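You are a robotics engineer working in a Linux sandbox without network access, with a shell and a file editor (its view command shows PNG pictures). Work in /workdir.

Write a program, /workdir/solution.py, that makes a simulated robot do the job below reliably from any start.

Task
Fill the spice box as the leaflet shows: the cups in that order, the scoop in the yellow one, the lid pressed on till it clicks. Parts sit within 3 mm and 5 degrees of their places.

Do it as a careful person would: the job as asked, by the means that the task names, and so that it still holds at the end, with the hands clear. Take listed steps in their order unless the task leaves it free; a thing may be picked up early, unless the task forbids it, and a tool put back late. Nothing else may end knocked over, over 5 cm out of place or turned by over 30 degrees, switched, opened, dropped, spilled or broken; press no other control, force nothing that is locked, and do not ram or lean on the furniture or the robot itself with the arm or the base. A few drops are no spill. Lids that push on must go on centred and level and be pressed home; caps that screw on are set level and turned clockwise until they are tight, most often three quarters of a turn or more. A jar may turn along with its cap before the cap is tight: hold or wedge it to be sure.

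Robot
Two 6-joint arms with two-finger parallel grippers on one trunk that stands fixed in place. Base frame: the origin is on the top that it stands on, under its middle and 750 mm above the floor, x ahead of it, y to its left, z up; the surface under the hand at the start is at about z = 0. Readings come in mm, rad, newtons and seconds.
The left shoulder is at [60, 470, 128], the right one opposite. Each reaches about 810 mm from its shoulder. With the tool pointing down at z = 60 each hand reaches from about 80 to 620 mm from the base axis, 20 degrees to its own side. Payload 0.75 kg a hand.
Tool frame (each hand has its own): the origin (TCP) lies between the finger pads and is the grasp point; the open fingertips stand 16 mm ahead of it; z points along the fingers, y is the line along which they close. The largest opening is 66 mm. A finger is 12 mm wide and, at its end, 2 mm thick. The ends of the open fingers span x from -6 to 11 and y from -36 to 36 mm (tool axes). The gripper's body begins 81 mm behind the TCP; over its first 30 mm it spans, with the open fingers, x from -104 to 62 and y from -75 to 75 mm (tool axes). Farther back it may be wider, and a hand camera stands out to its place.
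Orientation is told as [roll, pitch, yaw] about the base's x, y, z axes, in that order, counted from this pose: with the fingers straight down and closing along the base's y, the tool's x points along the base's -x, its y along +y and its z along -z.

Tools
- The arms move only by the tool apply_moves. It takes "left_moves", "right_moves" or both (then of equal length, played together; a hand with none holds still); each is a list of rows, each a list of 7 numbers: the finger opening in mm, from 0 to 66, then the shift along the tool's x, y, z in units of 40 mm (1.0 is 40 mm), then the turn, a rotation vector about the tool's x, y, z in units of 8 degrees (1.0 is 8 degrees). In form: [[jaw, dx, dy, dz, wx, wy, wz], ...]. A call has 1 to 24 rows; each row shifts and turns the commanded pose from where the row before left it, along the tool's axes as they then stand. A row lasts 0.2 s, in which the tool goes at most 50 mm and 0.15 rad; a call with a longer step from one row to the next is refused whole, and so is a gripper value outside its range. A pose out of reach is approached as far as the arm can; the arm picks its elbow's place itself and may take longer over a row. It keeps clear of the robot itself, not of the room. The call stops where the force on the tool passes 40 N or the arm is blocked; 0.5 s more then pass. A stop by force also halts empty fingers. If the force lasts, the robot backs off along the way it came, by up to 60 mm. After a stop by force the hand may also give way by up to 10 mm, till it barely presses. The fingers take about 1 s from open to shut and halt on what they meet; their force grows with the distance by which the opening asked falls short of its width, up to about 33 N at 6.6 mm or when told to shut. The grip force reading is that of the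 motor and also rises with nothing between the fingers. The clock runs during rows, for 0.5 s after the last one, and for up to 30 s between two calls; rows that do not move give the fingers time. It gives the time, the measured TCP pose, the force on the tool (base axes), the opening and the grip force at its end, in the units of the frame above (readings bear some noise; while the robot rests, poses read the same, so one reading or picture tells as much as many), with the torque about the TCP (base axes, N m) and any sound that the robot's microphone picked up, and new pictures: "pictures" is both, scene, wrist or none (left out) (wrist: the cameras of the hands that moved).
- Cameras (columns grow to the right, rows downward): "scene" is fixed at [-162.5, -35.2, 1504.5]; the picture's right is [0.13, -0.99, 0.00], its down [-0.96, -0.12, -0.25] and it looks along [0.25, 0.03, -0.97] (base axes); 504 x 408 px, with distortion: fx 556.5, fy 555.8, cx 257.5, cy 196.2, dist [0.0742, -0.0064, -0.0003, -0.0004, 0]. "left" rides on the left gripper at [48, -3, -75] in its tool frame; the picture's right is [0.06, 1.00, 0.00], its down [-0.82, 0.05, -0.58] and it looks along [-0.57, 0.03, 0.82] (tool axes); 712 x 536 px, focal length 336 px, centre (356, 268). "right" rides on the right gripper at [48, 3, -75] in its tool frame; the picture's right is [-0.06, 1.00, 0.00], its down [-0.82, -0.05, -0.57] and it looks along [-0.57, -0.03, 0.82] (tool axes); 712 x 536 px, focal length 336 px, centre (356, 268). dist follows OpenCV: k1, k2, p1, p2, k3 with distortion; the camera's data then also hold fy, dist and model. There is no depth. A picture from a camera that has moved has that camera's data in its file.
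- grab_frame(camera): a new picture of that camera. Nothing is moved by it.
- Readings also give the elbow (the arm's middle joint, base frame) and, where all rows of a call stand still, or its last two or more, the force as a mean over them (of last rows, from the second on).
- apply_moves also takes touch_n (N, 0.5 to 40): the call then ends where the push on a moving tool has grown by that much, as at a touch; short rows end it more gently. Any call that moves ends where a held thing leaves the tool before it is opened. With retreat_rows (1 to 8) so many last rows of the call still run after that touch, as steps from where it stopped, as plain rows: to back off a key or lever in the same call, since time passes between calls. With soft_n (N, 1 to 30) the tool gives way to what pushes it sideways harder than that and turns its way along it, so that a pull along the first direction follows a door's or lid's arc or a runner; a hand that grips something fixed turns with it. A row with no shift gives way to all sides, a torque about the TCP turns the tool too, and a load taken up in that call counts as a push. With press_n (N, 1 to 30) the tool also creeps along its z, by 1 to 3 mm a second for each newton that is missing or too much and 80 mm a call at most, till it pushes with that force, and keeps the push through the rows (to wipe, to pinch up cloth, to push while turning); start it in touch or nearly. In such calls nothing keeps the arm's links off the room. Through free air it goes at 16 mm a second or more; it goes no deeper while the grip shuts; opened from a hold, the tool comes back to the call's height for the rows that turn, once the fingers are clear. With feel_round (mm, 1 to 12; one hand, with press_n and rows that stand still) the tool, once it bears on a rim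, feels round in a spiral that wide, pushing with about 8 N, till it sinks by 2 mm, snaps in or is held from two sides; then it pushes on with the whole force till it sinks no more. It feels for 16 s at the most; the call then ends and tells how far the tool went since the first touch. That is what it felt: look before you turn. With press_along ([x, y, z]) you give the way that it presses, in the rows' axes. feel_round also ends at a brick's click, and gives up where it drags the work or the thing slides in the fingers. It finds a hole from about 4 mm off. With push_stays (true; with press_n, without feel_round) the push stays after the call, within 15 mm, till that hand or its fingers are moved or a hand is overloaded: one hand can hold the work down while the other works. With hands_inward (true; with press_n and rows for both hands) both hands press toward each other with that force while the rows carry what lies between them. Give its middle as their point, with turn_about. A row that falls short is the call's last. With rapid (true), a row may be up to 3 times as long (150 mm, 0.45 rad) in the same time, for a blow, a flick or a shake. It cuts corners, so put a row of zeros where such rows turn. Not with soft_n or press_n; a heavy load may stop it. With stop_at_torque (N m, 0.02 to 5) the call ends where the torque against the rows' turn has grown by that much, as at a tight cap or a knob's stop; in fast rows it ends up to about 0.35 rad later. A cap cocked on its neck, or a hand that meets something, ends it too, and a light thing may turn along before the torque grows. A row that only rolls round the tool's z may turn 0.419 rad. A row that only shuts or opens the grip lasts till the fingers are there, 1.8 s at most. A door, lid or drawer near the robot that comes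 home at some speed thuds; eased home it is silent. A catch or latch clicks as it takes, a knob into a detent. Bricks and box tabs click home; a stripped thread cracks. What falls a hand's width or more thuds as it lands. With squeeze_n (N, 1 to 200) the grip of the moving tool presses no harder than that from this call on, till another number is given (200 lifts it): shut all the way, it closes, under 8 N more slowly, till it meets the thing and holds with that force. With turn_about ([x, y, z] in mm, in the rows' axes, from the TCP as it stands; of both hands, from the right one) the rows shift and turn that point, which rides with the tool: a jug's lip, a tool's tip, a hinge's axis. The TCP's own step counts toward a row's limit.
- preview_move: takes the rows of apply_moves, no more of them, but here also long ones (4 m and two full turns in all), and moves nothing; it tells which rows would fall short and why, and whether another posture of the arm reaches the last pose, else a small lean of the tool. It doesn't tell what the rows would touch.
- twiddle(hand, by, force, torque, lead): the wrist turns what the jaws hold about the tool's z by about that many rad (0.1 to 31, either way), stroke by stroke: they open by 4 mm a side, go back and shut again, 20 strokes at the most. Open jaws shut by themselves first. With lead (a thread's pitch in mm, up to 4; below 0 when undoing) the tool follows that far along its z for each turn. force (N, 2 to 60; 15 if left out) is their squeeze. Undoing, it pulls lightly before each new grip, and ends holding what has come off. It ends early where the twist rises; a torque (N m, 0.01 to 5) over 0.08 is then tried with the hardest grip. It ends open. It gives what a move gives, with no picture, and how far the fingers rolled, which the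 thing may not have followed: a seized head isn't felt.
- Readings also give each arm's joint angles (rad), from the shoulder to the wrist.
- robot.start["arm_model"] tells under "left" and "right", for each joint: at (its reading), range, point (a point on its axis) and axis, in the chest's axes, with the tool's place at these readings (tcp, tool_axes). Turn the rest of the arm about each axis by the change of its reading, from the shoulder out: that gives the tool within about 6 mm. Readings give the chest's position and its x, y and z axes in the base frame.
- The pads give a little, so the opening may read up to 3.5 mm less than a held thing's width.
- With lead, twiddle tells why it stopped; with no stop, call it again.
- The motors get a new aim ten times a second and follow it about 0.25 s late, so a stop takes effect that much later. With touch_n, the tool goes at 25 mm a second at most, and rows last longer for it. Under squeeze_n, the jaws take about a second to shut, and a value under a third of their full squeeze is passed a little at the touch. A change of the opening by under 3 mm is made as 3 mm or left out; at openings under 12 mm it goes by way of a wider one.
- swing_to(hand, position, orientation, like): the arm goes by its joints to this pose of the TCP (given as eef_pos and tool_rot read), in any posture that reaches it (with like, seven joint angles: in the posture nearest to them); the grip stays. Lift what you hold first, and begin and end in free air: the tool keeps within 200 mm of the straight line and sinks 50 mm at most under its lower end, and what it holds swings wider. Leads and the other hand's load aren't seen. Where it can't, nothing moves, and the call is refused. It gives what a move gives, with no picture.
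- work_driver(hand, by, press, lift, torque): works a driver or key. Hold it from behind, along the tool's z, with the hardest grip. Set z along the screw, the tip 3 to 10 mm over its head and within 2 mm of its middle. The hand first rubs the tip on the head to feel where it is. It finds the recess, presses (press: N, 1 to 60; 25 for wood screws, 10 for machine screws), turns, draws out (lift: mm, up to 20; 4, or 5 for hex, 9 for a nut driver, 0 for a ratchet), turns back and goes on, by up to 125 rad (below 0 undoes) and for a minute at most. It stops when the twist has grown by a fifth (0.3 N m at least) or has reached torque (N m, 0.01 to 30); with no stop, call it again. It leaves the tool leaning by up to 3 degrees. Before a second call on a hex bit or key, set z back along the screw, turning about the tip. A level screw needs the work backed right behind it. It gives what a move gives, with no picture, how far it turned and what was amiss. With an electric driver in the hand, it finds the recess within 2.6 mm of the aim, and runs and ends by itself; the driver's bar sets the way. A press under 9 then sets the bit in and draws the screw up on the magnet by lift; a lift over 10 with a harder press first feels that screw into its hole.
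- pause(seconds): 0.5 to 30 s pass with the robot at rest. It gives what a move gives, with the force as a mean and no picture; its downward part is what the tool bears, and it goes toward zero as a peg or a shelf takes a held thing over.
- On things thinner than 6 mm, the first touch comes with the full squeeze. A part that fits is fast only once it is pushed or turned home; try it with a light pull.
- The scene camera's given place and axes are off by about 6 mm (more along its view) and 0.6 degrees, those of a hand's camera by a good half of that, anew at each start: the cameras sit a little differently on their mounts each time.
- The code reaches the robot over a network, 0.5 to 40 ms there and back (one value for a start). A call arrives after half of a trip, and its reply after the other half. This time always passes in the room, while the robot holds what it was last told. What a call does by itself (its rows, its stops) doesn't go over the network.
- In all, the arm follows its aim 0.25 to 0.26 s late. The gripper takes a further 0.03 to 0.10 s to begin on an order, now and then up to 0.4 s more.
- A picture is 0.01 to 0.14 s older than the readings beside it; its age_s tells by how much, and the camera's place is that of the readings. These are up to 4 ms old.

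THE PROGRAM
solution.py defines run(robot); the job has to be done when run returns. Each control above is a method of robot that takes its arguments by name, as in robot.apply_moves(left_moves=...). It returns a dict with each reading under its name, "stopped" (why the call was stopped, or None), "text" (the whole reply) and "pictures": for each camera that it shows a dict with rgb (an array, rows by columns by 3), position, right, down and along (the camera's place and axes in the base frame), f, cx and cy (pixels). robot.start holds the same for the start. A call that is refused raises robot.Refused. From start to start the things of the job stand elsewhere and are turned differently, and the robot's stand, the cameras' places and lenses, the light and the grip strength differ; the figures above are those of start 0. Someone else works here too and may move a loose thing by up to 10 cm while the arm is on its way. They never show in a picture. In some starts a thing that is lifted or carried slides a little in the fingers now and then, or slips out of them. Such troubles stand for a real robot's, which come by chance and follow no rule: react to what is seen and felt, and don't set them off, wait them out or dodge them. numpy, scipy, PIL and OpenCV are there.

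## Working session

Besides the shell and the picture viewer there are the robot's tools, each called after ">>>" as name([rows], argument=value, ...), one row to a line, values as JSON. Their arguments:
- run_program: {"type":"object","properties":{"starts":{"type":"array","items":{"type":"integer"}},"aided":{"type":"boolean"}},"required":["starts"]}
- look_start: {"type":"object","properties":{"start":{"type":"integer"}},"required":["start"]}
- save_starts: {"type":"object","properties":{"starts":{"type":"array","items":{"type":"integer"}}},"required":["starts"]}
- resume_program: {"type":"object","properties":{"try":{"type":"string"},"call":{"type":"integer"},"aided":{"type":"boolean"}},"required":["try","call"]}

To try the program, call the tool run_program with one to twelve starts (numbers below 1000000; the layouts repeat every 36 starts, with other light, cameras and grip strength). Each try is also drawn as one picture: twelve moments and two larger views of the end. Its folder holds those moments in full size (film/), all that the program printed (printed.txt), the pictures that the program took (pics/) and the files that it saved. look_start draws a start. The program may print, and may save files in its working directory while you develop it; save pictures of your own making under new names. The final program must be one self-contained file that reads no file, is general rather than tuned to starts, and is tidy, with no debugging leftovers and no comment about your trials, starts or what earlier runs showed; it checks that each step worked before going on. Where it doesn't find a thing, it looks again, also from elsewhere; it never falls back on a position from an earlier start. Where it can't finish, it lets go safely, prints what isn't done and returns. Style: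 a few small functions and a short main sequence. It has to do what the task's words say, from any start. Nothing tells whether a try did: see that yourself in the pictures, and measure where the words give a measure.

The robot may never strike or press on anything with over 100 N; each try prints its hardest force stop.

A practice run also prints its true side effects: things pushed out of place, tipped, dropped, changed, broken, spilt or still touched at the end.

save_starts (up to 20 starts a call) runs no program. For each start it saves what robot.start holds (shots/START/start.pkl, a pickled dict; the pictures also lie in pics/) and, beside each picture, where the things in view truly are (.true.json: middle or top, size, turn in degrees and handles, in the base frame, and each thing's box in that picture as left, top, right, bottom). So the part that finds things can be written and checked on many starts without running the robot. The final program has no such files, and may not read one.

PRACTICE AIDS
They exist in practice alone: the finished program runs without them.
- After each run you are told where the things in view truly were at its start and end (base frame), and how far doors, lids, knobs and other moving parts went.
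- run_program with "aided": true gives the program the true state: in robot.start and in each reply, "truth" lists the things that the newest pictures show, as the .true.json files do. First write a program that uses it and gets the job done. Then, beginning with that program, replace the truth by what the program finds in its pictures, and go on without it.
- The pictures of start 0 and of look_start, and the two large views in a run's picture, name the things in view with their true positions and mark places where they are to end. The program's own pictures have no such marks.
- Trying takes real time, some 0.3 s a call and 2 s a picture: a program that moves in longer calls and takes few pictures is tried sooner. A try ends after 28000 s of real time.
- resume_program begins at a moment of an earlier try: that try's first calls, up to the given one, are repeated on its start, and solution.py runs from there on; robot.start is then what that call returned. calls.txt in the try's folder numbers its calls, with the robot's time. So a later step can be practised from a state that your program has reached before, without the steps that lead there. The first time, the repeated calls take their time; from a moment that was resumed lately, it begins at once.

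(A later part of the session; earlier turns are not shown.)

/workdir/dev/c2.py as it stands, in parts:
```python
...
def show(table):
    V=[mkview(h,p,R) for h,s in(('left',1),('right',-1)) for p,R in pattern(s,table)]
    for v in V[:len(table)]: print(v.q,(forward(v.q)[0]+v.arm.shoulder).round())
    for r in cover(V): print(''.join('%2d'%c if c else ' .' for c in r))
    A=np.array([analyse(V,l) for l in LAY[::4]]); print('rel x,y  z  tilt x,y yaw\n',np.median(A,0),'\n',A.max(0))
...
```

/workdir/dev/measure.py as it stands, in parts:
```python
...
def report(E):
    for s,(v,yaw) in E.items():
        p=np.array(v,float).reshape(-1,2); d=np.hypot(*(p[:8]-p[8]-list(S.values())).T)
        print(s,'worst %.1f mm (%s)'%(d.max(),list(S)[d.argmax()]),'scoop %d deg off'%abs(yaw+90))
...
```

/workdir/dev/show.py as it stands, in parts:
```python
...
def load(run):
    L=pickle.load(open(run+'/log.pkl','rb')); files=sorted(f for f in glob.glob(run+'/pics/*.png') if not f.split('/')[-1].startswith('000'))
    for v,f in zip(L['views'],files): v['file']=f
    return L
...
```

View /workdir/runs/033_start993/film.png

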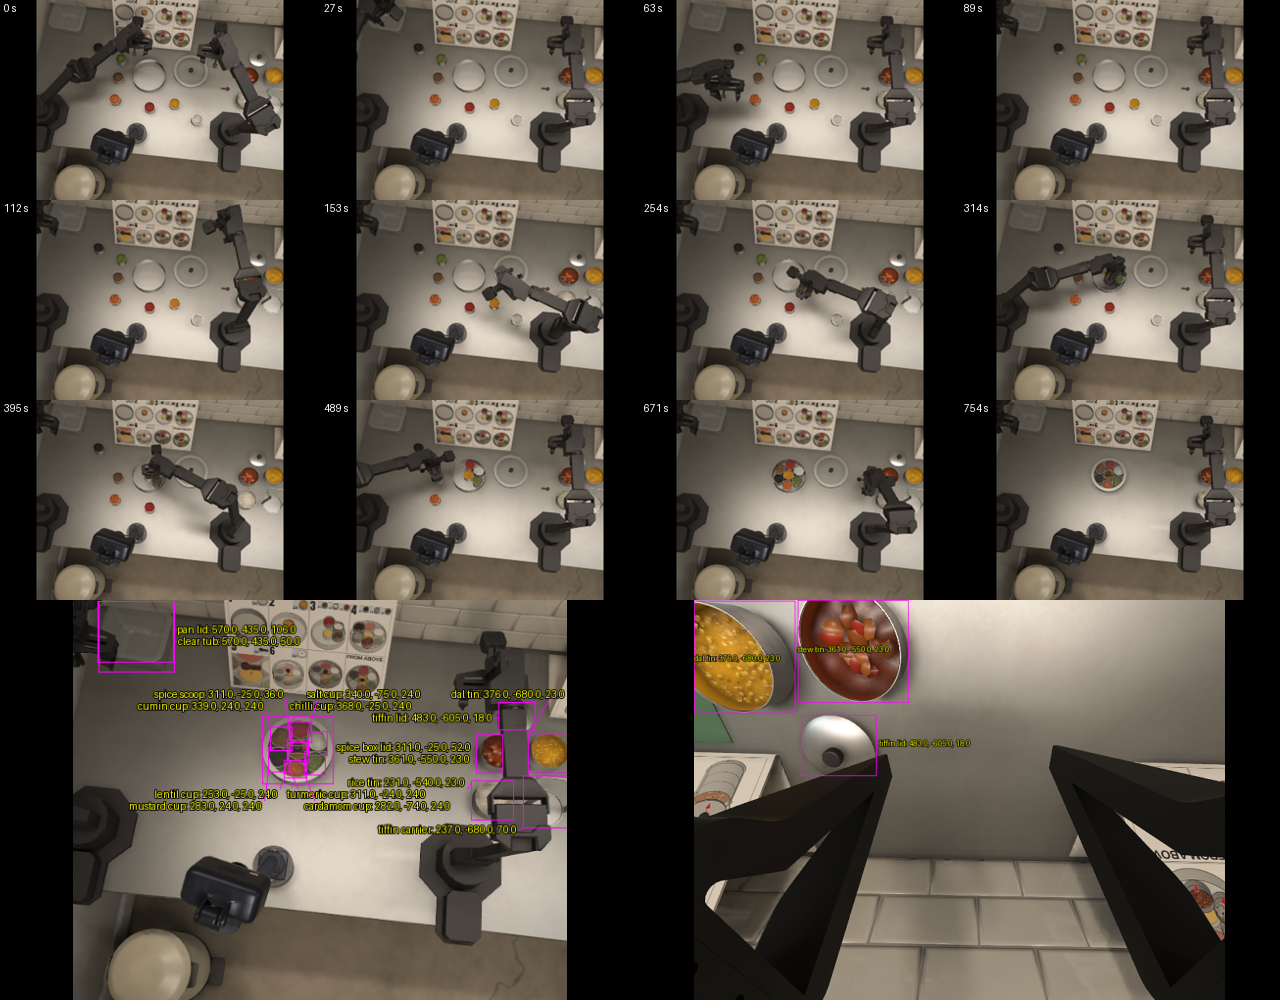

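>>> run_program(starts=[1104,1141,1178,1215,1252,1289,1326,1363,1400,1437,1474,1511])

```text
start 1104: the program ran to its end; ended at 675 s after 443 calls; force stops 0; side effects: none; picture: runs/034_start1104/film.png
truly, at the start (base frame, mm): turmeric cup middle [158.0, -126.0, 20.0], turned 116.0 degrees; chilli cup middle [418.0, 223.0, 20.0], turned -157.0 degrees; salt cup middle [276.0, -420.0, 20.0], turned -90.0 degrees; cardamom cup middle [115.0, 105.0, 20.0], turned 25.0 degrees; lentil cup middle [303.0, 150.0, 20.0], turned -94.0 degrees; mustard cup middle [304.0, 247.0, 20.0], turned -104.0 degrees; cumin cup middle [353.0, 339.0, 20.0], turned 29.0 degrees; spice scoop middle [449.0, -90.0, 5.0], turned 76.0 degrees; spice box lid middle [361.0, -260.0, 18.0], turned -87.0 degrees; spice box middle [311.0, -25.0, 23.0], turned -90.0 degrees; spice box leaflet middle [584.0, -25.0, 133.0], turned -90.0 degrees; pan lid middle [570.0, 435.0, 106.0], turned -94.0 degrees; clear tub middle [570.0, 435.0, 50.0], turned -94.0 degrees
truly, at the end (base frame, mm): turmeric cup middle [311.0, -25.0, 24.0], turned 101.0 degrees; chilli cup middle [367.0, -25.0, 24.0], turned -150.0 degrees; salt cup middle [340.0, -76.0, 24.0], turned 24.0 degrees; cardamom cup middle [282.0, -76.0, 24.0], turned 154.0 degrees; lentil cup middle [253.0, -26.0, 24.0], turned -48.0 degrees; mustard cup middle [282.0, 25.0, 24.0], turned -110.0 degrees; cumin cup middle [340.0, 24.0, 24.0], turned -53.0 degrees; spice scoop middle [310.0, -25.0, 36.0], turned -90.0 degrees; spice box lid middle [311.0, -26.0, 52.0], turned -57.0 degrees; pan lid middle [570.0, 435.0, 106.0], turned -94.0 degrees; stew tin middle [361.0, -550.0, 23.0], turned -90.0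 degrees; clear tub middle [570.0, 435.0, 50.0], turned -94.0 degrees; rice tin middle [231.0, -540.0, 23.0], turned -90.0 degrees; tiffin lid middle [483.0, -605.0, 18.0], turned -90.0 degrees; dal tin middle [376.0, -680.0, 23.0], turned -90.0 degrees; tiffin carrier middle [237.0, -680.0, 70.0], turned -90.0 degrees

start 1141: the program ran to its end; ended at 622 s after 397 calls; force stops 0; side effects: none; picture: runs/034_start1141/film.png
truly, at the start (base frame, mm): turmeric cup middle [41.0, -298.0, 20.0], turned 112.0 degrees; chilli cup middle [365.0, 173.0, 20.0], turned 75.0 degrees; salt cup middle [155.0, -214.0, 20.0], turned 98.0 degrees; cardamom cup middle [272.0, 169.0, 20.0], turned -47.0 degrees; mustard cup middle [527.0, 282.0, 20.0], turned 143.0 degrees; cumin cup middle [150.0, -109.0, 20.0], turned -79.0 degrees; spice scoop middle [313.0, -429.0, 5.0], turned -8.0 degrees; spice box lid middle [366.0, -258.0, 18.0], turned -85.0 degrees; spice box middle [311.0, -25.0, 23.0], turned -90.0 degrees; spice box leaflet middle [584.0, -25.0, 133.0], turned -90.0 degrees; stew tin middle [361.0, -550.0, 23.0], turned -90.0 degrees; rice tin middle [231.0, -540.0, 23.0], turned -90.0 degrees; tiffin lid middle [483.0, -605.0, 18.0], turned -90.0 degrees; tiffin carrier middle [237.0, -680.0, 70.0], turned -90.0 degrees; dal tin middle [376.0, -680.0, 23.0], turned -90.0 degrees
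truly, at the end (base frame, mm): turmeric cup middle [310.0, -26.0, 24.0], turned 5.0 degrees; chilli cup middle [368.0, -25.0, 24.0], turned -39.0 degrees; salt cup middle [340.0, -76.0, 24.0], turned 153.0 degrees; cardamom cup middle [282.0, -76.0, 24.0], turned 69.0 degrees; lentil cup middle [254.0, -27.0, 24.0], turned -127.0 degrees; mustard cup middle [281.0, 23.0, 24.0], turned -88.0 degrees; cumin cup middle [339.0, 23.0, 24.0], turned 35.0 degrees; spice scoop middle [311.0, -26.0, 36.0], turned -90.0 degrees; spice box lid middle [310.0, -26.0, 52.0], turned -55.0 degrees; pan lid middle [570.0, 435.0, 106.0], turned -94.0 degrees; stew tin middle [361.0, -550.0, 23.0], turned -90.0 degrees; clear tub middle [570.0, 435.0, 50.0], turned -94.0 degrees; rice tin middle [231.0, -540.0, 23.0], turned -90.0 degrees; tiffin lid middle [483.0, -605.0, 18.0], turned -90.0 degrees; dal tin middle [376.0, -680.0, 23.0], turned -90.0 degrees; tiffin carrier middle [237.0, -680.0, 70.0], turned -90.0 degrees

start 1178: the program ran to its end; ended at 621 s after 403 calls; force stops 0; side effects: none; picture: runs/034_start1178/film.png
truly, at the start (base frame, mm): turmeric cup middle [163.0, -33.0, 20.0], turned -46.0 degrees; chilli cup middle [323.0, 364.0, 20.0], turned 155.0 degrees; salt cup middle [172.0, -125.0, 20.0], turned -90.0 degrees; cardamom cup middle [370.0, 202.0, 20.0], turned 56.0 degrees; lentil cup middle [141.0, 62.0, 20.0], turned -9.0 degrees; mustard cup middle [193.0, 208.0, 20.0], turned -154.0 degrees; cumin cup middle [14.0, 214.0, 20.0], turned -93.0 degrees; spice scoop middle [206.0, -316.0, 5.0], turned -39.0 degrees; spice box lid middle [370.0, -251.0, 18.0], turned -99.0 degrees; spice box middle [310.0, 25.0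, 23.0], turned -90.0 degrees; spice box leaflet middle [584.0, 25.0, 133.0], turned -90.0 degrees; stew tin middle [361.0, -500.0, 23.0], turned -90.0 degrees; rice tin middle [231.0, -490.0, 23.0], turned -90.0 degrees; tiffin lid middle [483.0, -555.0, 18.0], turned -90.0 degrees
truly, at the end (base frame, mm): turmeric cup middle [310.0, 24.0, 24.0], turned -31.0 degrees; chilli cup middle [367.0, 24.0, 24.0], turned -1.0 degrees; salt cup middle [339.0, -25.0, 24.0], turned -36.0 degrees; cardamom cup middle [281.0, -25.0, 24.0], turned 170.0 degrees; lentil cup middle [253.0, 24.0, 24.0], turned 65.0 degrees; mustard cup middle [282.0, 74.0, 24.0], turned -146.0 degrees; cumin cup middle [339.0, 74.0, 24.0], turned 52.0 degrees; spice scoop middle [309.0, 24.0, 36.0], turned -90.0 degrees; spice box lid middle [310.0, 24.0, 52.0], turned -69.0 degrees; pan lid middle [570.0, 485.0, 106.0], turned -94.0 degrees; stew tin middle [361.0, -500.0, 23.0], turned -90.0 degrees; clear tub middle [570.0, 485.0, 50.0], turned -94.0 degrees; tiffin lid middle [483.0, -555.0, 18.0], turned -90.0 degrees; rice tin middle [231.0, -490.0, 23.0], turned -90.0 degrees; dal tin middle [376.0, -630.0, 23.0], turned -90.0 degrees; tiffin carrier middle [237.0, -630.0, 70.0], turned -90.0 degrees

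start 1215: the program ran to its end; ended at 760 s after 499 calls; force stops 0; side effects: none; picture: runs/034_start1215/film.png
truly, at the start (base frame, mm): turmeric cup middle [263.0, -269.0, 20.0], turned -115.0 degrees; chilli cup middle [323.0, 166.0, 20.0], turned -178.0 degrees; salt cup middle [116.0, -115.0, 20.0], turned 64.0 degrees; cardamom cup middle [163.0, 59.0, 20.0], turned -105.0 degrees; lentil cup middle [266.0, 307.0, 20.0], turned 160.0 degrees; mustard cup middle [229.0, 183.0, 20.0], turned -82.0 degrees; cumin cup middle [370.0, 252.0, 20.0], turned -151.0 degrees; spice scoop middle [256.0, -184.0, 5.0], turned 160.0 degrees; spice box lid middle [424.0, -365.0, 18.0], turned -82.0 degrees; spice box middle [311.0, -25.0, 23.0], turned -90.0 degrees; spice box leaflet middle [575.0, -19.0, 133.0], turned -92.0 degrees; pan lid middle [570.0, 435.0, 106.0], turned -94.0 degrees; clear tub middle [570.0, 435.0, 50.0], turned -94.0 degrees; rice tin middle [231.0, -540.0, 23.0], turned -90.0 degrees; stew tin middle [361.0, -550.0, 23.0], turned -90.0 degrees
truly, at the end (base frame, mm): turmeric cup middle [311.0, -25.0, 24.0], turned -102.0 degrees; chilli cup middle [368.0, -26.0, 24.0], turned 57.0 degrees; salt cup middle [339.0, -76.0, 24.0], turned 120.0 degrees; cardamom cup middle [282.0, -75.0, 24.0], turned -113.0 degrees; lentil cup middle [252.0, -26.0, 24.0], turned -154.0 degrees; mustard cup middle [281.0, 24.0, 24.0], turned -74.0 degrees; cumin cup middle [339.0, 24.0, 24.0], turned 128.0 degrees; spice scoop middle [311.0, -25.0, 36.0], turned -91.0 degrees; spice box lid middle [310.0, -26.0, 52.0], turned 174.0 degrees; pan lid middle [570.0, 435.0, 106.0], turned -94.0 degrees; stew tin middle [361.0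, -550.0, 23.0], turned -90.0 degrees; clear tub middle [570.0, 435.0, 50.0], turned -94.0 degrees; rice tin middle [231.0, -540.0, 23.0], turned -90.0 degrees; tiffin lid middle [483.0, -605.0, 18.0], turned -90.0 degrees; dal tin middle [376.0, -680.0, 23.0], turned -90.0 degrees; tiffin carrier middle [237.0, -680.0, 70.0], turned -90.0 degrees
salt: stopped in row 7 (right hand): the held thing left the tool; the commanded pose is now the measured one

start 1252: the program ran to its end; ended at 778 s after 518 calls; force stops 0; side effects: none; picture: runs/034_start1252/film.png
truly, at the start (base frame, mm): turmeric cup middle [100.0, -328.0, 20.0], turned -46.0 degrees; chilli cup middle [325.0, 322.0, 20.0], turned 37.0 degrees; salt cup middle [242.0, -414.0, 20.0], turned 4.0 degrees; cardamom cup middle [139.0, -97.0, 20.0], turned -98.0 degrees; lentil cup middle [420.0, 279.0, 20.0], turned 51.0 degrees; mustard cup middle [241.0, 186.0, 20.0], turned -119.0 degrees; cumin cup middle [418.0, 170.0, 20.0], turned 85.0 degrees; spice scoop middle [36.0, -105.0, 5.0], turned -46.0 degrees; spice box lid middle [353.0, -239.0, 18.0], turned -83.0 degrees; spice box middle [311.0, -25.0, 23.0], turned -90.0 degrees; spice box leaflet middle [587.0, -9.0, 133.0], turned -90.0 degrees; rice tin middle [231.0, -540.0, 23.0], turned -90.0 degrees; stew tin middle [361.0, -550.0, 23.0], turned -90.0 degrees; pan lid middle [570.0, 435.0, 106.0], turned -94.0 degrees
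truly, at the end (base frame, mm): turmeric cup middle [313.0, -27.0, 24.0], turned -138.0 degrees; chilli cup middle [369.0, -28.0, 24.0], turned -104.0 degrees; salt cup middle [339.0, -78.0, 24.0], turned 113.0 degrees; cardamom cup middle [282.0, -77.0, 24.0], turned -100.0 degrees; lentil cup middle [254.0, -27.0, 24.0], turned -129.0 degrees; mustard cup middle [283.0, 22.0, 24.0], turned -111.0 degrees; cumin cup middle [341.0, 23.0, 24.0], turned 139.0 degrees; spice scoop middle [312.0, -27.0, 36.0], turned -90.0 degrees; spice box lid middle [312.0, -27.0, 52.0], turned -53.0 degrees; pan lid middle [570.0, 435.0, 106.0], turned -94.0 degrees; stew tin middle [361.0, -550.0, 23.0], turned -90.0 degrees; clear tub middle [570.0, 435.0, 50.0], turned -94.0 degrees; rice tin middle [231.0, -540.0, 23.0], turned -90.0 degrees; tiffin lid middle [483.0, -605.0, 18.0], turned -90.0 degrees; dal tin middle [376.0, -680.0, 23.0], turned -90.0 degrees; tiffin carrier middle [237.0, -680.0, 70.0], turned -90.0 degrees
turmeric: stopped in row 9 (right hand): the held thing left the tool; the commanded pose is now the measured one

start 1289: the program ran to its end; ended at 721 s after 472 calls; force stops 0; side effects: none; picture: runs/034_start1289/film.png
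truly, at the start (base frame, mm): turmeric cup middle [138.0, 47.0, 20.0], turned -16.0 degrees; chilli cup middle [141.0, 253.0, 20.0], turned -23.0 degrees; salt cup middle [84.0, -335.0, 20.0], turned 21.0 degrees; cardamom cup middle [133.0, -100.0, 20.0], turned 137.0 degrees; lentil cup middle [196.0, 155.0, 20.0], turned -172.0 degrees; mustard cup middle [357.0, 124.0, 20.0], turned -54.0 degrees; cumin cup middle [287.0, 331.0, 20.0], turned -66.0 degrees; spice scoop middle [255.0, -426.0, 5.0], turned 138.0 degrees; spice box lid middle [336.0, -265.0, 18.0], turned -72.0 degrees; spice box middle [310.0, -25.0, 23.0], turned -90.0 degrees; spice box leaflet middle [584.0, -25.0, 133.0], turned -90.0 degrees; pan lid middle [570.0, 435.0, 106.0], turned -94.0 degrees; clear tub middle [570.0, 435.0, 50.0], turned -94.0 degrees; rice tin middle [231.0, -540.0, 23.0], turned -90.0 degrees
truly, at the end (base frame, mm): turmeric cup middle [309.0, -26.0, 24.0], turned -31.0 degrees; chilli cup middle [368.0, -24.0, 24.0], turned -119.0 degrees; salt cup middle [340.0, -74.0, 24.0], turned 120.0 degrees; cardamom cup middle [282.0, -75.0, 24.0], turned 130.0 degrees; lentil cup middle [252.0, -26.0, 24.0], turned -113.0 degrees; mustard cup middle [281.0, 25.0, 24.0], turned -46.0 degrees; cumin cup middle [338.0, 24.0, 24.0], turned -149.0 degrees; spice scoop middle [310.0, -24.0, 36.0], turned -90.0 degrees; spice box lid middle [310.0, -25.0, 52.0], turned -42.0 degrees; pan lid middle [570.0, 435.0, 106.0], turned -94.0 degrees; stew tin middle [361.0, -550.0, 23.0], turned -90.0 degrees; clear tub middle [570.0, 435.0, 50.0], turned -94.0 degrees; rice tin middle [231.0, -540.0, 23.0], turned -90.0 degrees; tiffin lid middle [483.0, -605.0, 18.0], turned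 -90.0 degrees; dal tin middle [376.0, -680.0, 23.0], turned -90.0 degrees; tiffin carrier middle [237.0, -680.0, 70.0], turned -90.0 degrees

start 1326: the program ran to its end; ended at 625 s after 392 calls; force stops 0; side effects: none; picture: runs/034_start1326/film.png
truly, at the start (base frame, mm): turmeric cup middle [87.0, 81.0, 20.0], turned 14.0 degrees; chilli cup middle [119.0, 304.0, 20.0], turned -150.0 degrees; salt cup middle [134.0, -330.0, 20.0], turned 78.0 degrees; cardamom cup middle [236.0, 162.0, 20.0], turned 19.0 degrees; lentil cup middle [433.0, 154.0, 20.0], turned 110.0 degrees; mustard cup middle [265.0, 347.0, 20.0], turned -15.0 degrees; cumin cup middle [438.0, 267.0, 20.0], turned 120.0 degrees; spice scoop middle [415.0, -435.0, 5.0], turned -14.0 degrees; spice box lid middle [333.0, -259.0, 18.0], turned -87.0 degrees; spice box middle [311.0, -25.0, 23.0], turned -90.0 degrees; spice box leaflet middle [584.0, -25.0, 133.0], turned -90.0 degrees; stew tin middle [361.0, -550.0, 23.0], turned -90.0 degrees; rice tin middle [231.0, -540.0, 23.0], turned -90.0 degrees; pan lid middle [570.0, 435.0, 106.0], turned -94.0 degrees; clear tub middle [570.0, 435.0, 50.0], turned -94.0 degrees
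truly, at the end (base frame, mm): turmeric cup middle [311.0, -24.0, 24.0], turned -1.0 degrees; chilli cup middle [368.0, -24.0, 24.0], turned 113.0 degrees; salt cup middle [339.0, -74.0, 24.0], turned 163.0 degrees; cardamom cup middle [282.0, -74.0, 24.0], turned 148.0 degrees; lentil cup middle [253.0, -25.0, 24.0], turned -70.0 degrees; mustard cup middle [282.0, 24.0, 24.0], turned -36.0 degrees; cumin cup middle [339.0, 25.0, 24.0], turned -171.0 degrees; spice scoop middle [311.0, -25.0, 36.0], turned -89.0 degrees; spice box lid middle [311.0, -25.0, 52.0], turned -58.0 degrees; pan lid middle [570.0, 435.0, 106.0], turned -94.0 degrees; stew tin middle [361.0, -550.0, 23.0], turned -90.0 degrees; clear tub middle [570.0, 435.0, 50.0], turned -94.0 degrees; rice tin middle [231.0, -540.0, 23.0], turned -90.0 degrees; tiffin lid middle [483.0, -605.0, 18.0], turned -90.0 degrees; dal tin middle [376.0, -680.0, 23.0], turned -90.0 degrees; tiffin carrier middle [237.0, -680.0, 70.0], turned -90.0 degrees

start 1363: the program ran to its end; ended at 657 s after 404 calls; force stops 0; side effects: none; picture: runs/034_start1363/film.png
truly, at the start (base frame, mm): turmeric cup middle [144.0, -81.0, 20.0], turned 120.0 degrees; chilli cup middle [90.0, 313.0, 20.0], turned -45.0 degrees; salt cup middle [194.0, -245.0, 20.0], turned -83.0 degrees; cardamom cup middle [158.0, 182.0, 20.0], turned -142.0 degrees; lentil cup middle [444.0, 261.0, 20.0], turned -158.0 degrees; mustard cup middle [157.0, 21.0, 20.0], turned 19.0 degrees; cumin cup middle [258.0, 145.0, 20.0], turned -179.0 degrees; spice scoop middle [113.0, -348.0, 5.0], turned -16.0 degrees; spice box lid middle [366.0, -233.0, 18.0], turned -90.0 degrees; spice box middle [310.0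, -25.0, 23.0], turned -90.0 degrees; spice box leaflet middle [584.0, -25.0, 133.0], turned -90.0 degrees; stew tin middle [361.0, -550.0, 23.0], turned -90.0 degrees; rice tin middle [231.0, -540.0, 23.0], turned -90.0 degrees; pan lid middle [570.0, 435.0, 106.0], turned -94.0 degrees; clear tub middle [570.0, 435.0, 50.0], turned -94.0 degrees
truly, at the end (base frame, mm): turmeric cup middle [310.0, -26.0, 24.0], turned 106.0 degrees; chilli cup middle [366.0, -26.0, 24.0], turned -141.0 degrees; salt cup middle [337.0, -77.0, 24.0], turned -14.0 degrees; cardamom cup middle [281.0, -75.0, 24.0], turned -13.0 degrees; lentil cup middle [251.0, -26.0, 24.0], turned 22.0 degrees; mustard cup middle [282.0, 23.0, 24.0], turned 43.0 degrees; cumin cup middle [339.0, 24.0, 24.0], turned 130.0 degrees; spice scoop middle [310.0, -26.0, 36.0], turned -91.0 degrees; spice box lid middle [310.0, -26.0, 52.0], turned -75.0 degrees; pan lid middle [570.0, 435.0, 106.0], turned -94.0 degrees; stew tin middle [361.0, -550.0, 23.0], turned -90.0 degrees; clear tub middle [570.0, 435.0, 50.0], turned -94.0 degrees; rice tin middle [231.0, -540.0, 23.0], turned -90.0 degrees; tiffin lid middle [483.0, -605.0, 18.0], turned -90.0 degrees; dal tin middle [376.0, -680.0, 23.0], turned -90.0 degrees

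start 1400: the program ran to its end; ended at 648 s after 417 calls; force stops 0; side effects: none; picture: runs/034_start1400/film.png
truly, at the start (base frame, mm): turmeric cup middle [73.0, 99.0, 20.0], turned 147.0 degrees; chilli cup middle [334.0, 546.0, 20.0], turned 156.0 degrees; salt cup middle [149.0, -182.0, 20.0], turned -130.0 degrees; cardamom cup middle [165.0, 343.0, 20.0], turned -96.0 degrees; lentil cup middle [213.0, 497.0, 20.0], turned -61.0 degrees; mustard cup middle [143.0, 184.0, 20.0], turned 179.0 degrees; cumin cup middle [410.0, 370.0, 20.0], turned -109.0 degrees; spice scoop middle [208.0, 31.0, 5.0], turned -50.0 degrees; spice box lid middle [360.0, -40.0, 18.0], turned -96.0 degrees; dal tin middle [376.0, -480.0, 23.0], turned -90.0 degrees; tiffin lid middle [483.0, -405.0, 18.0], turned -90.0 degrees; stew tin middle [361.0, -350.0, 23.0], turned -90.0 degrees; tiffin carrier middle [237.0, -480.0, 70.0], turned -90.0 degrees; rice tin middle [231.0, -340.0, 23.0], turned -90.0 degrees; pan lid middle [570.0, 635.0, 106.0], turned -94.0 degrees; tiffin leaflet middle [587.0, -705.0, 133.0], turned -90.0 degrees
truly, at the end (base frame, mm): turmeric cup middle [310.0, 174.0, 24.0], turned 177.0 degrees; chilli cup middle [368.0, 175.0, 24.0], turned -31.0 degrees; salt cup middle [339.0, 125.0, 24.0], turned -152.0 degrees; cardamom cup middle [283.0, 124.0, 24.0], turned 19.0 degrees; lentil cup middle [253.0, 175.0, 24.0], turned -76.0 degrees; mustard cup middle [282.0, 223.0, 24.0], turned -157.0 degrees; cumin cup middle [339.0, 224.0, 24.0], turned -69.0 degrees; spice scoop middle [310.0, 176.0, 36.0], turned -90.0 degrees; spice box lid middle [311.0, 175.0, 52.0], turned 129.0 degrees; dal tin middle [376.0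, -480.0, 23.0], turned -90.0 degrees; stew tin middle [361.0, -350.0, 23.0], turned -90.0 degrees; tiffin lid middle [483.0, -405.0, 18.0], turned -90.0 degrees; tiffin carrier middle [237.0, -480.0, 70.0], turned -90.0 degrees; rice tin middle [231.0, -340.0, 23.0], turned -90.0 degrees; pan lid middle [570.0, 635.0, 106.0], turned -94.0 degrees; clear tub middle [570.0, 635.0, 50.0], turned -94.0 degrees

start 1437: the program ran to its end; ended at 677 s after 433 calls; force stops 0; side effects: none; picture: runs/034_start1437/film.png
truly, at the start (base frame, mm): turmeric cup middle [98.0, 116.0, 20.0], turned 142.0 degrees; chilli cup middle [331.0, 229.0, 20.0], turned 41.0 degrees; salt cup middle [87.0, -333.0, 20.0], turned -13.0 degrees; cardamom cup middle [285.0, 335.0, 20.0], turned -119.0 degrees; lentil cup middle [184.0, 281.0, 20.0], turned 177.0 degrees; mustard cup middle [207.0, 433.0, 20.0], turned 173.0 degrees; cumin cup middle [381.0, 349.0, 20.0], turned -42.0 degrees; spice scoop middle [179.0, -71.0, 5.0], turned -138.0 degrees; spice box lid middle [353.0, -253.0, 18.0], turned 105.0 degrees; spice box middle [310.0, 75.0, 23.0], turned -90.0 degrees; spice box leaflet middle [584.0, 75.0, 133.0], turned -90.0 degrees; pan lid middle [570.0, 535.0, 106.0], turned -94.0 degrees; stew tin middle [361.0, -450.0, 23.0], turned -90.0 degrees; rice tin middle [231.0, -440.0, 23.0], turned -90.0 degrees; clear tub middle [570.0, 535.0, 50.0], turned -94.0 degrees
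truly, at the end (base frame, mm): turmeric cup middle [311.0, 73.0, 24.0], turned 172.0 degrees; chilli cup middle [368.0, 72.0, 24.0], turned -86.0 degrees; salt cup middle [337.0, 22.0, 24.0], turned -50.0 degrees; cardamom cup middle [281.0, 22.0, 24.0], turned -20.0 degrees; lentil cup middle [253.0, 72.0, 24.0], turned -122.0 degrees; mustard cup middle [282.0, 122.0, 24.0], turned 137.0 degrees; cumin cup middle [339.0, 122.0, 24.0], turned -123.0 degrees; spice scoop middle [310.0, 73.0, 36.0], turned -91.0 degrees; spice box lid middle [310.0, 72.0, 52.0], turned -15.0 degrees; stew tin middle [361.0, -450.0, 23.0], turned -90.0 degrees; pan lid middle [570.0, 535.0, 106.0], turned -94.0 degrees; tiffin lid middle [483.0, -505.0, 18.0], turned -90.0 degrees; dal tin middle [376.0, -580.0, 23.0], turned -90.0 degrees; rice tin middle [231.0, -440.0, 23.0], turned -90.0 degrees; clear tub middle [570.0, 535.0, 50.0], turned -94.0 degrees; tiffin carrier middle [237.0, -580.0, 70.0], turned -90.0 degrees

start 1474: the program ran to its end; ended at 957 s after 322 calls; force stops 0; side effects: none; picture: runs/034_start1474/film.png
truly, at the start (base frame, mm): turmeric cup middle [207.0, -279.0, 20.0], turned -123.0 degrees; chilli cup middle [362.0, 148.0, 20.0], turned -86.0 degrees; salt cup middle [126.0, 4.0, 20.0], turned 145.0 degrees; cardamom cup middle [187.0, 126.0, 20.0], turned 170.0 degrees; lentil cup middle [505.0, 288.0, 20.0], turned 24.0 degrees; mustard cup middle [80.0, 221.0, 20.0], turned -62.0 degrees; cumin cup middle [203.0, 329.0, 20.0], turned 31.0 degrees; spice scoop middle [127.0, -86.0, 5.0], turned -170.0 degrees; spice box lid middle [383.0, -242.0, 18.0], turned -89.0 degrees; spice box middle [310.0, -25.0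, 23.0], turned -90.0 degrees; spice box leaflet middle [588.0, -33.0, 133.0], turned -90.0 degrees; pan lid middle [570.0, 435.0, 106.0], turned -94.0 degrees; clear tub middle [570.0, 435.0, 50.0], turned -94.0 degrees
truly, at the end (base frame, mm): turmeric cup middle [315.0, -24.0, 24.0], turned -123.0 degrees; chilli cup middle [362.0, 148.0, 20.0], turned -86.0 degrees; salt cup middle [255.0, -15.0, 32.0], turned 172.0 degrees; cardamom cup middle [285.0, -76.0, 24.0], turned 24.0 degrees; lentil cup middle [505.0, 288.0, 20.0], turned 24.0 degrees; mustard cup middle [80.0, 221.0, 20.0], turned -62.0 degrees; cumin cup middle [203.0, 329.0, 20.0], turned 31.0 degrees; spice scoop middle [127.0, -86.0, 5.0], turned -170.0 degrees; spice box lid middle [383.0, -242.0, 18.0], turned -89.0 degrees; pan lid middle [570.0, 435.0, 106.0], turned -94.0 degrees; stew tin middle [361.0, -550.0, 23.0], turned -90.0 degrees; clear tub middle [570.0, 435.0, 50.0], turned -94.0 degrees; tiffin lid middle [483.0, -605.0, 18.0], turned -90.0 degrees; rice tin middle [231.0, -540.0, 23.0], turned -90.0 degrees; dal tin middle [376.0, -680.0, 23.0], turned -90.0 degrees; tiffin carrier middle [237.0, -680.0, 70.0], turned -90.0 degrees
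salt: stopped in row 17 (right hand): the held thing left the tool; the commanded pose is now the measured one
Stopped: the salt is nowhere to be seen. Not done: salt, chilli, cumin, mustard, lentil, scoop, lid.

start 1511: the program ran to its end; ended at 655 s after 417 calls; force stops 0; side effects: none; picture: runs/034_start1511/film.png
truly, at the start (base frame, mm): turmeric cup middle [147.0, 6.0, 20.0], turned 0.0 degrees; chilli cup middle [326.0, 373.0, 20.0], turned 64.0 degrees; salt cup middle [126.0, -151.0, 20.0], turned 55.0 degrees; cardamom cup middle [407.0, 130.0, 20.0], turned -158.0 degrees; lentil cup middle [510.0, 236.0, 20.0], turned -71.0 degrees; mustard cup middle [273.0, 244.0, 20.0], turned -165.0 degrees; cumin cup middle [23.0, 112.0, 20.0], turned -98.0 degrees; spice scoop middle [368.0, -435.0, 5.0], turned 105.0 degrees; spice box lid middle [373.0, -245.0, 18.0], turned -90.0 degrees; spice box middle [311.0, -25.0, 23.0], turned -90.0 degrees; spice box leaflet middle [584.0, -25.0, 133.0], turned -90.0 degrees; pan lid middle [570.0, 435.0, 106.0], turned -94.0 degrees; rice tin middle [231.0, -540.0, 23.0], turned -90.0 degrees; stew tin middle [361.0, -550.0, 23.0], turned -90.0 degrees; clear tub middle [570.0, 435.0, 50.0], turned -94.0 degrees
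truly, at the end (base frame, mm): turmeric cup middle [311.0, -28.0, 24.0], turned -15.0 degrees; chilli cup middle [367.0, -26.0, 24.0], turned -92.0 degrees; salt cup middle [340.0, -76.0, 24.0], turned 109.0 degrees; cardamom cup middle [282.0, -77.0, 24.0], turned 61.0 degrees; lentil cup middle [254.0, -28.0, 24.0], turned 109.0 degrees; mustard cup middle [282.0, 22.0, 24.0], turned -172.0 degrees; cumin cup middle [339.0, 23.0, 24.0], turned 106.0 degrees; spice scoop middle [310.0, -28.0, 36.0], turned -89.0 degrees; spice box lid middle [311.0, -27.0, 52.0], turned -60.0 degrees; pan lid middle [570.0, 435.0, 106.0], turned -94.0 degrees; stew tin middle [361.0, -550.0, 23.0], turned -90.0 degrees; clear tub middle [570.0, 435.0, 50.0], turned -94.0 degrees; tiffin lid middle [483.0, -605.0, 18.0], turned -90.0 degrees; dal tin middle [376.0, -680.0, 23.0], turned -90.0 degrees
```

```bash
cd /workdir/dev; python3 - <<'EOF'
from measure import report
report({
1104:([311,-25,367,-25,340,-76,282,-76,253,-26,282,25,340,24,310,-25,311,-26],-90),
1141:([310,-26,368,-25,340,-76,282,-76,254,-27,281,23,339,23,311,-26,310,-26],-90),
1178:([310,24,367,24,339,-25,281,-25,253,24,282,74,339,74,309,24,310,24],-90),
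1215:([311,-25,368,-26,339,-76,282,-75,252,-26,281,24,339,24,311,-25,310,-26],-91),
1252:([313,-27,369,-28,339,-78,282,-77,254,-27,283,22,341,23,312,-27,312,-27],-90),
1289:([309,-26,368,-24,340,-74,282,-75,252,-26,281,25,338,24,310,-24,310,-25],-90),
1326:([311,-24,368,-24,339,-74,282,-74,253,-25,282,24,339,25,311,-25,311,-25],-89),
1363:([310,-26,366,-26,337,-77,281,-75,251,-26,282,23,339,24,310,-26,310,-26],-91),
1400:([310,174,368,175,339,125,283,124,253,175,282,223,339,224,310,176,311,175],-90),
1437:([311,73,368,72,337,22,281,22,253,72,282,122,339,122,310,73,310,72],-91),
1511:([311,-28,367,-26,340,-76,282,-77,254,-28,282,22,339,23,310,-28,311,-27],-89)})
EOF
cd /workdir; cp solution.py dev/solution_final_v1.py; ls runs/034_start1474/pics | grep png | tr '\n' ' '; echo; cat runs/034_start1474/pics/$(ls runs/034_start1474/pics | grep json | tail -1); cat dev/g1.py
```

```text
1104 worst 1.6 mm (chil) scoop 0 deg off
1141 worst 1.6 mm (lent) scoop 0 deg off
1178 worst 1.0 mm (scoop) scoop 0 deg off
1215 worst 1.4 mm (turm) scoop 1 deg off
1252 worst 2.1 mm (salt) scoop 0 deg off
1289 worst 1.5 mm (salt) scoop 0 deg off
1326 worst 1.0 mm (chil) scoop 1 deg off
1363 worst 2.1 mm (salt) scoop 1 deg off
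1400 worst 1.6 mm (must) scoop 0 deg off
1437 worst 1.6 mm (salt) scoop 1 deg off
1511 worst 1.6 mm (chil) scoop 1 deg off
000_left.png 000_right.png 000_scene.png 008_left.png 012_left.png 017_left.png 021_left.png 026_left.png 030_left.png 035_left.png 039_left.png 044_left.png 048_left.png 053_left.png 057_left.png 062_left.png 068_right.png 072_right.png 077_right.png 081_right.png 086_right.png 089_right.png 094_right.png 097_right.png 102_right.png 105_right.png 110_right.png 113_right.png 118_right.png 122_right.png 125_right.png 136_right.png 139_right.png 154_right.png 158_right.png 162_right.png 174_right.png 177_right.png 192_right.png 195_right.png 199_right.png 213_right.png 217_right.png 220_right.png 224_right.png 227_right.png 231_right.png 234_right.png 238_right.png 245_left.png 248_left.png 252_left.png 257_right.png 262_right.png 265_right.png 270_right.png 275_left.png 281_right.png 288_left.png 293_right.png 297_right.png 302_left.png 308_right.png 312_left.png 318_right.png 324_left.png 329_left.png 332_left.png 336_right.png 340_right.png 343_right.png 347_left.png 352_right.png 357_left.png 362_left.png 365_left.png 368_left.png 372_left.png 
{"position": [340.2, 484.9, 352.4], "right": [0.9971, 0.0743, 0.0141], "down": [0.068, -0.9622, 0.2638], "along": [0.0332, -0.2621, -0.9645], "f": 336.4, "cx": 356.0, "cy": 268.0, "age_s": 0.024}import sys,pickle,types; sys.path.insert(0,'/workdir/dev')
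from show import *
import core
np.set_printoptions(precision=1,suppress=True,linewidth=200)
def mkview(L,v,arms):
    a=arms[v['arm']]; a.errors=v['errors']; w=View.__new__(View); pic=v['pic']
    if 'q' in v: w.q=v['q']
    else:
        place,axes=camera_pose(pic); axes=axes@a.mount[1].T; w.q=inverse(place-axes@a.mount[0]-a.shoulder,axes)
    w.arm,w.gap,w.rgb,w.f,w.middle=a,v['gap'],cv2.imread(v['file'])[:,:,::-1].copy(),pic['f'],np.array([pic['cx'],pic['cy']])-.5
    w.update(); return w
def inspections(run):
    L=load('/workdir/runs/'+run); arms={n:Arm(types.SimpleNamespace(start=L['start']),n) for n in('left','right')}
    for v in L['views']:
        if v['gap']<60: continue
        T={n:np.array(t['centre'][:2]) for n,t in v['truth'].items()}
        F=[f for f in v['fits'] if f[3] in(14,) and f[2][0]<3 and len(f[0][0])>=96]
        if not F or 'box' not in T: continue
        w=mkview(L,v,arms); box=at_height(F[0][4][0],0); D=[]
        for n in SLOTS:
            if n in T and apart(T[n],T['box'])<70:
                m=fit(w,outline(('cup',np.zeros(3))),box+at_height(T[n]-T['box'],4),(1.5,1,0,0),8)
                if m.score>.5 and m.seen>.6: D.append(m.place-at_height(T[n]-T['box'],4))
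        if len(D)>=2: yield v,w,np.mean(D,0)
if __name__=='__main__':
  for run in sys.argv[1:]:
    last=None
    for v,w,c in inspections(run):
        if last is not None and np.linalg.norm(w.place-last)<12: continue
        last=w.place
        look=at_height(w.axes[:,2],0); R=about_z(-np.arctan2(look[1],look[0])); out=[]
        for sp in((1,.3,0,0),(1,2,0,0)):
            m=fit(w,outline(('box',np.zeros(3))),c,sp,5); out.append('%s %.2f/%.2f'%(R@(m.place-c),m.score,m.seen))
        sh=outline(('box',np.zeros(3))); rays=w.rays(m.pixels)@w.axes.T; P=w.place+rays*(45.3+c[2]-w.place[2])/rays[:,2:]-c; P=P@R.T
        ang=np.degrees(np.arctan2(P[:,1],P[:,0])); r=np.hypot(P[:,0],P[:,1])
        print(v['n'],v['arm'][0],'eye',(R@(w.place-c)).round(),'z %.1f'%c[2],*out,'r far/side/near',*['%.1f'%np.median(r[k]) if k.sum()>3 else '-' for k in(abs(ang)<45,(abs(ang)>60)&(abs(ang)<120),abs(ang)>135)])
```

```bash
cd /workdir; python3 - <<'EOF'
import json,cv2,numpy as np
c=np.array([255,-15,32.]); ims=[]
for n in '213 217 220 224 227 231 234 238 245 248'.split():
    import glob; f=glob.glob('runs/034_start1474/pics/%s_*.png'%n)[0]; j=json.load(open(f[:-4]+'.json')); im=cv2.imread(f)
    l=np.array([j['right'],j['down'],j['along']])@(c-j['position']); u=l[:2]/l[2]*j['f']+[j['cx'],j['cy']]
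    im=cv2.resize(cv2.getRectSubPix(im,(200,200),tuple(map(float,u))),(260,260),interpolation=cv2.INTER_CUBIC); cv2.putText(im,n,(3,15),0,.5,(255,0,255),1); ims.append(im)
cv2.imwrite('pics/show.png',np.vstack([np.hstack(ims[:5]),np.hstack(ims[5:])]))
EOF
```

```text
(no output)
```

View /workdir/pics/show.png

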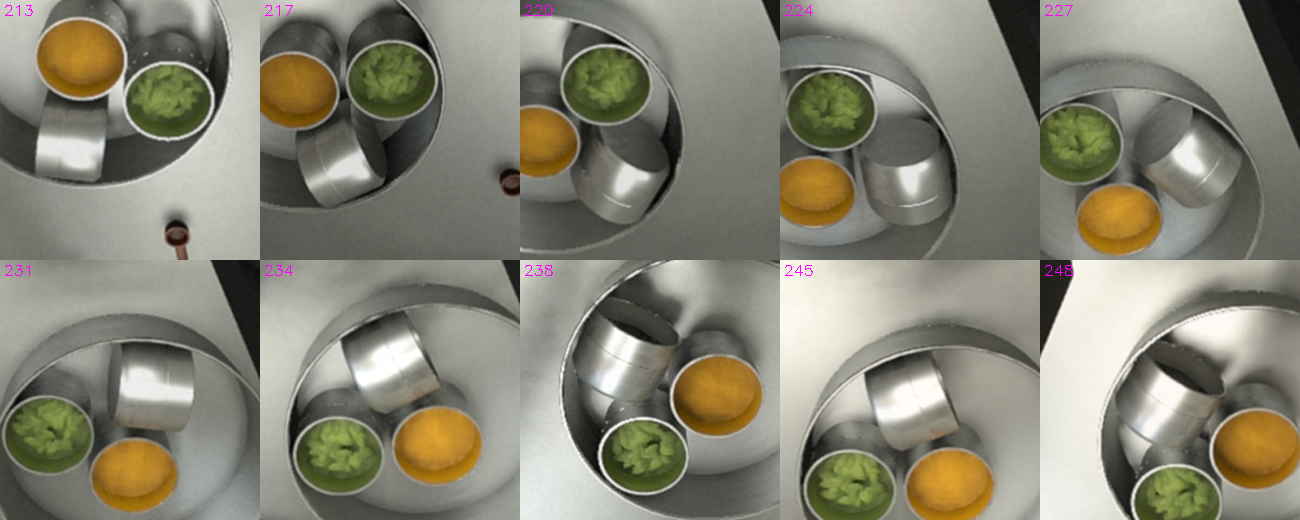

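```bash
cd /workdir; md5sum solution.py runs/03[234]_*/solution.py | cut -d' ' -f1 | sort | uniq -c; grep -l "left the tool" runs/03[234]_*/printed.txt; grep -l "Stopped" runs/03[234]_*/printed.txt
```

```text
     37 6b1b8360dabd92eefd2287b7bde2daae
runs/033_start660/printed.txt
runs/033_start993/printed.txt
runs/034_start1215/printed.txt
runs/034_start1252/printed.txt
runs/034_start1474/printed.txt
runs/034_start1474/printed.txt
```

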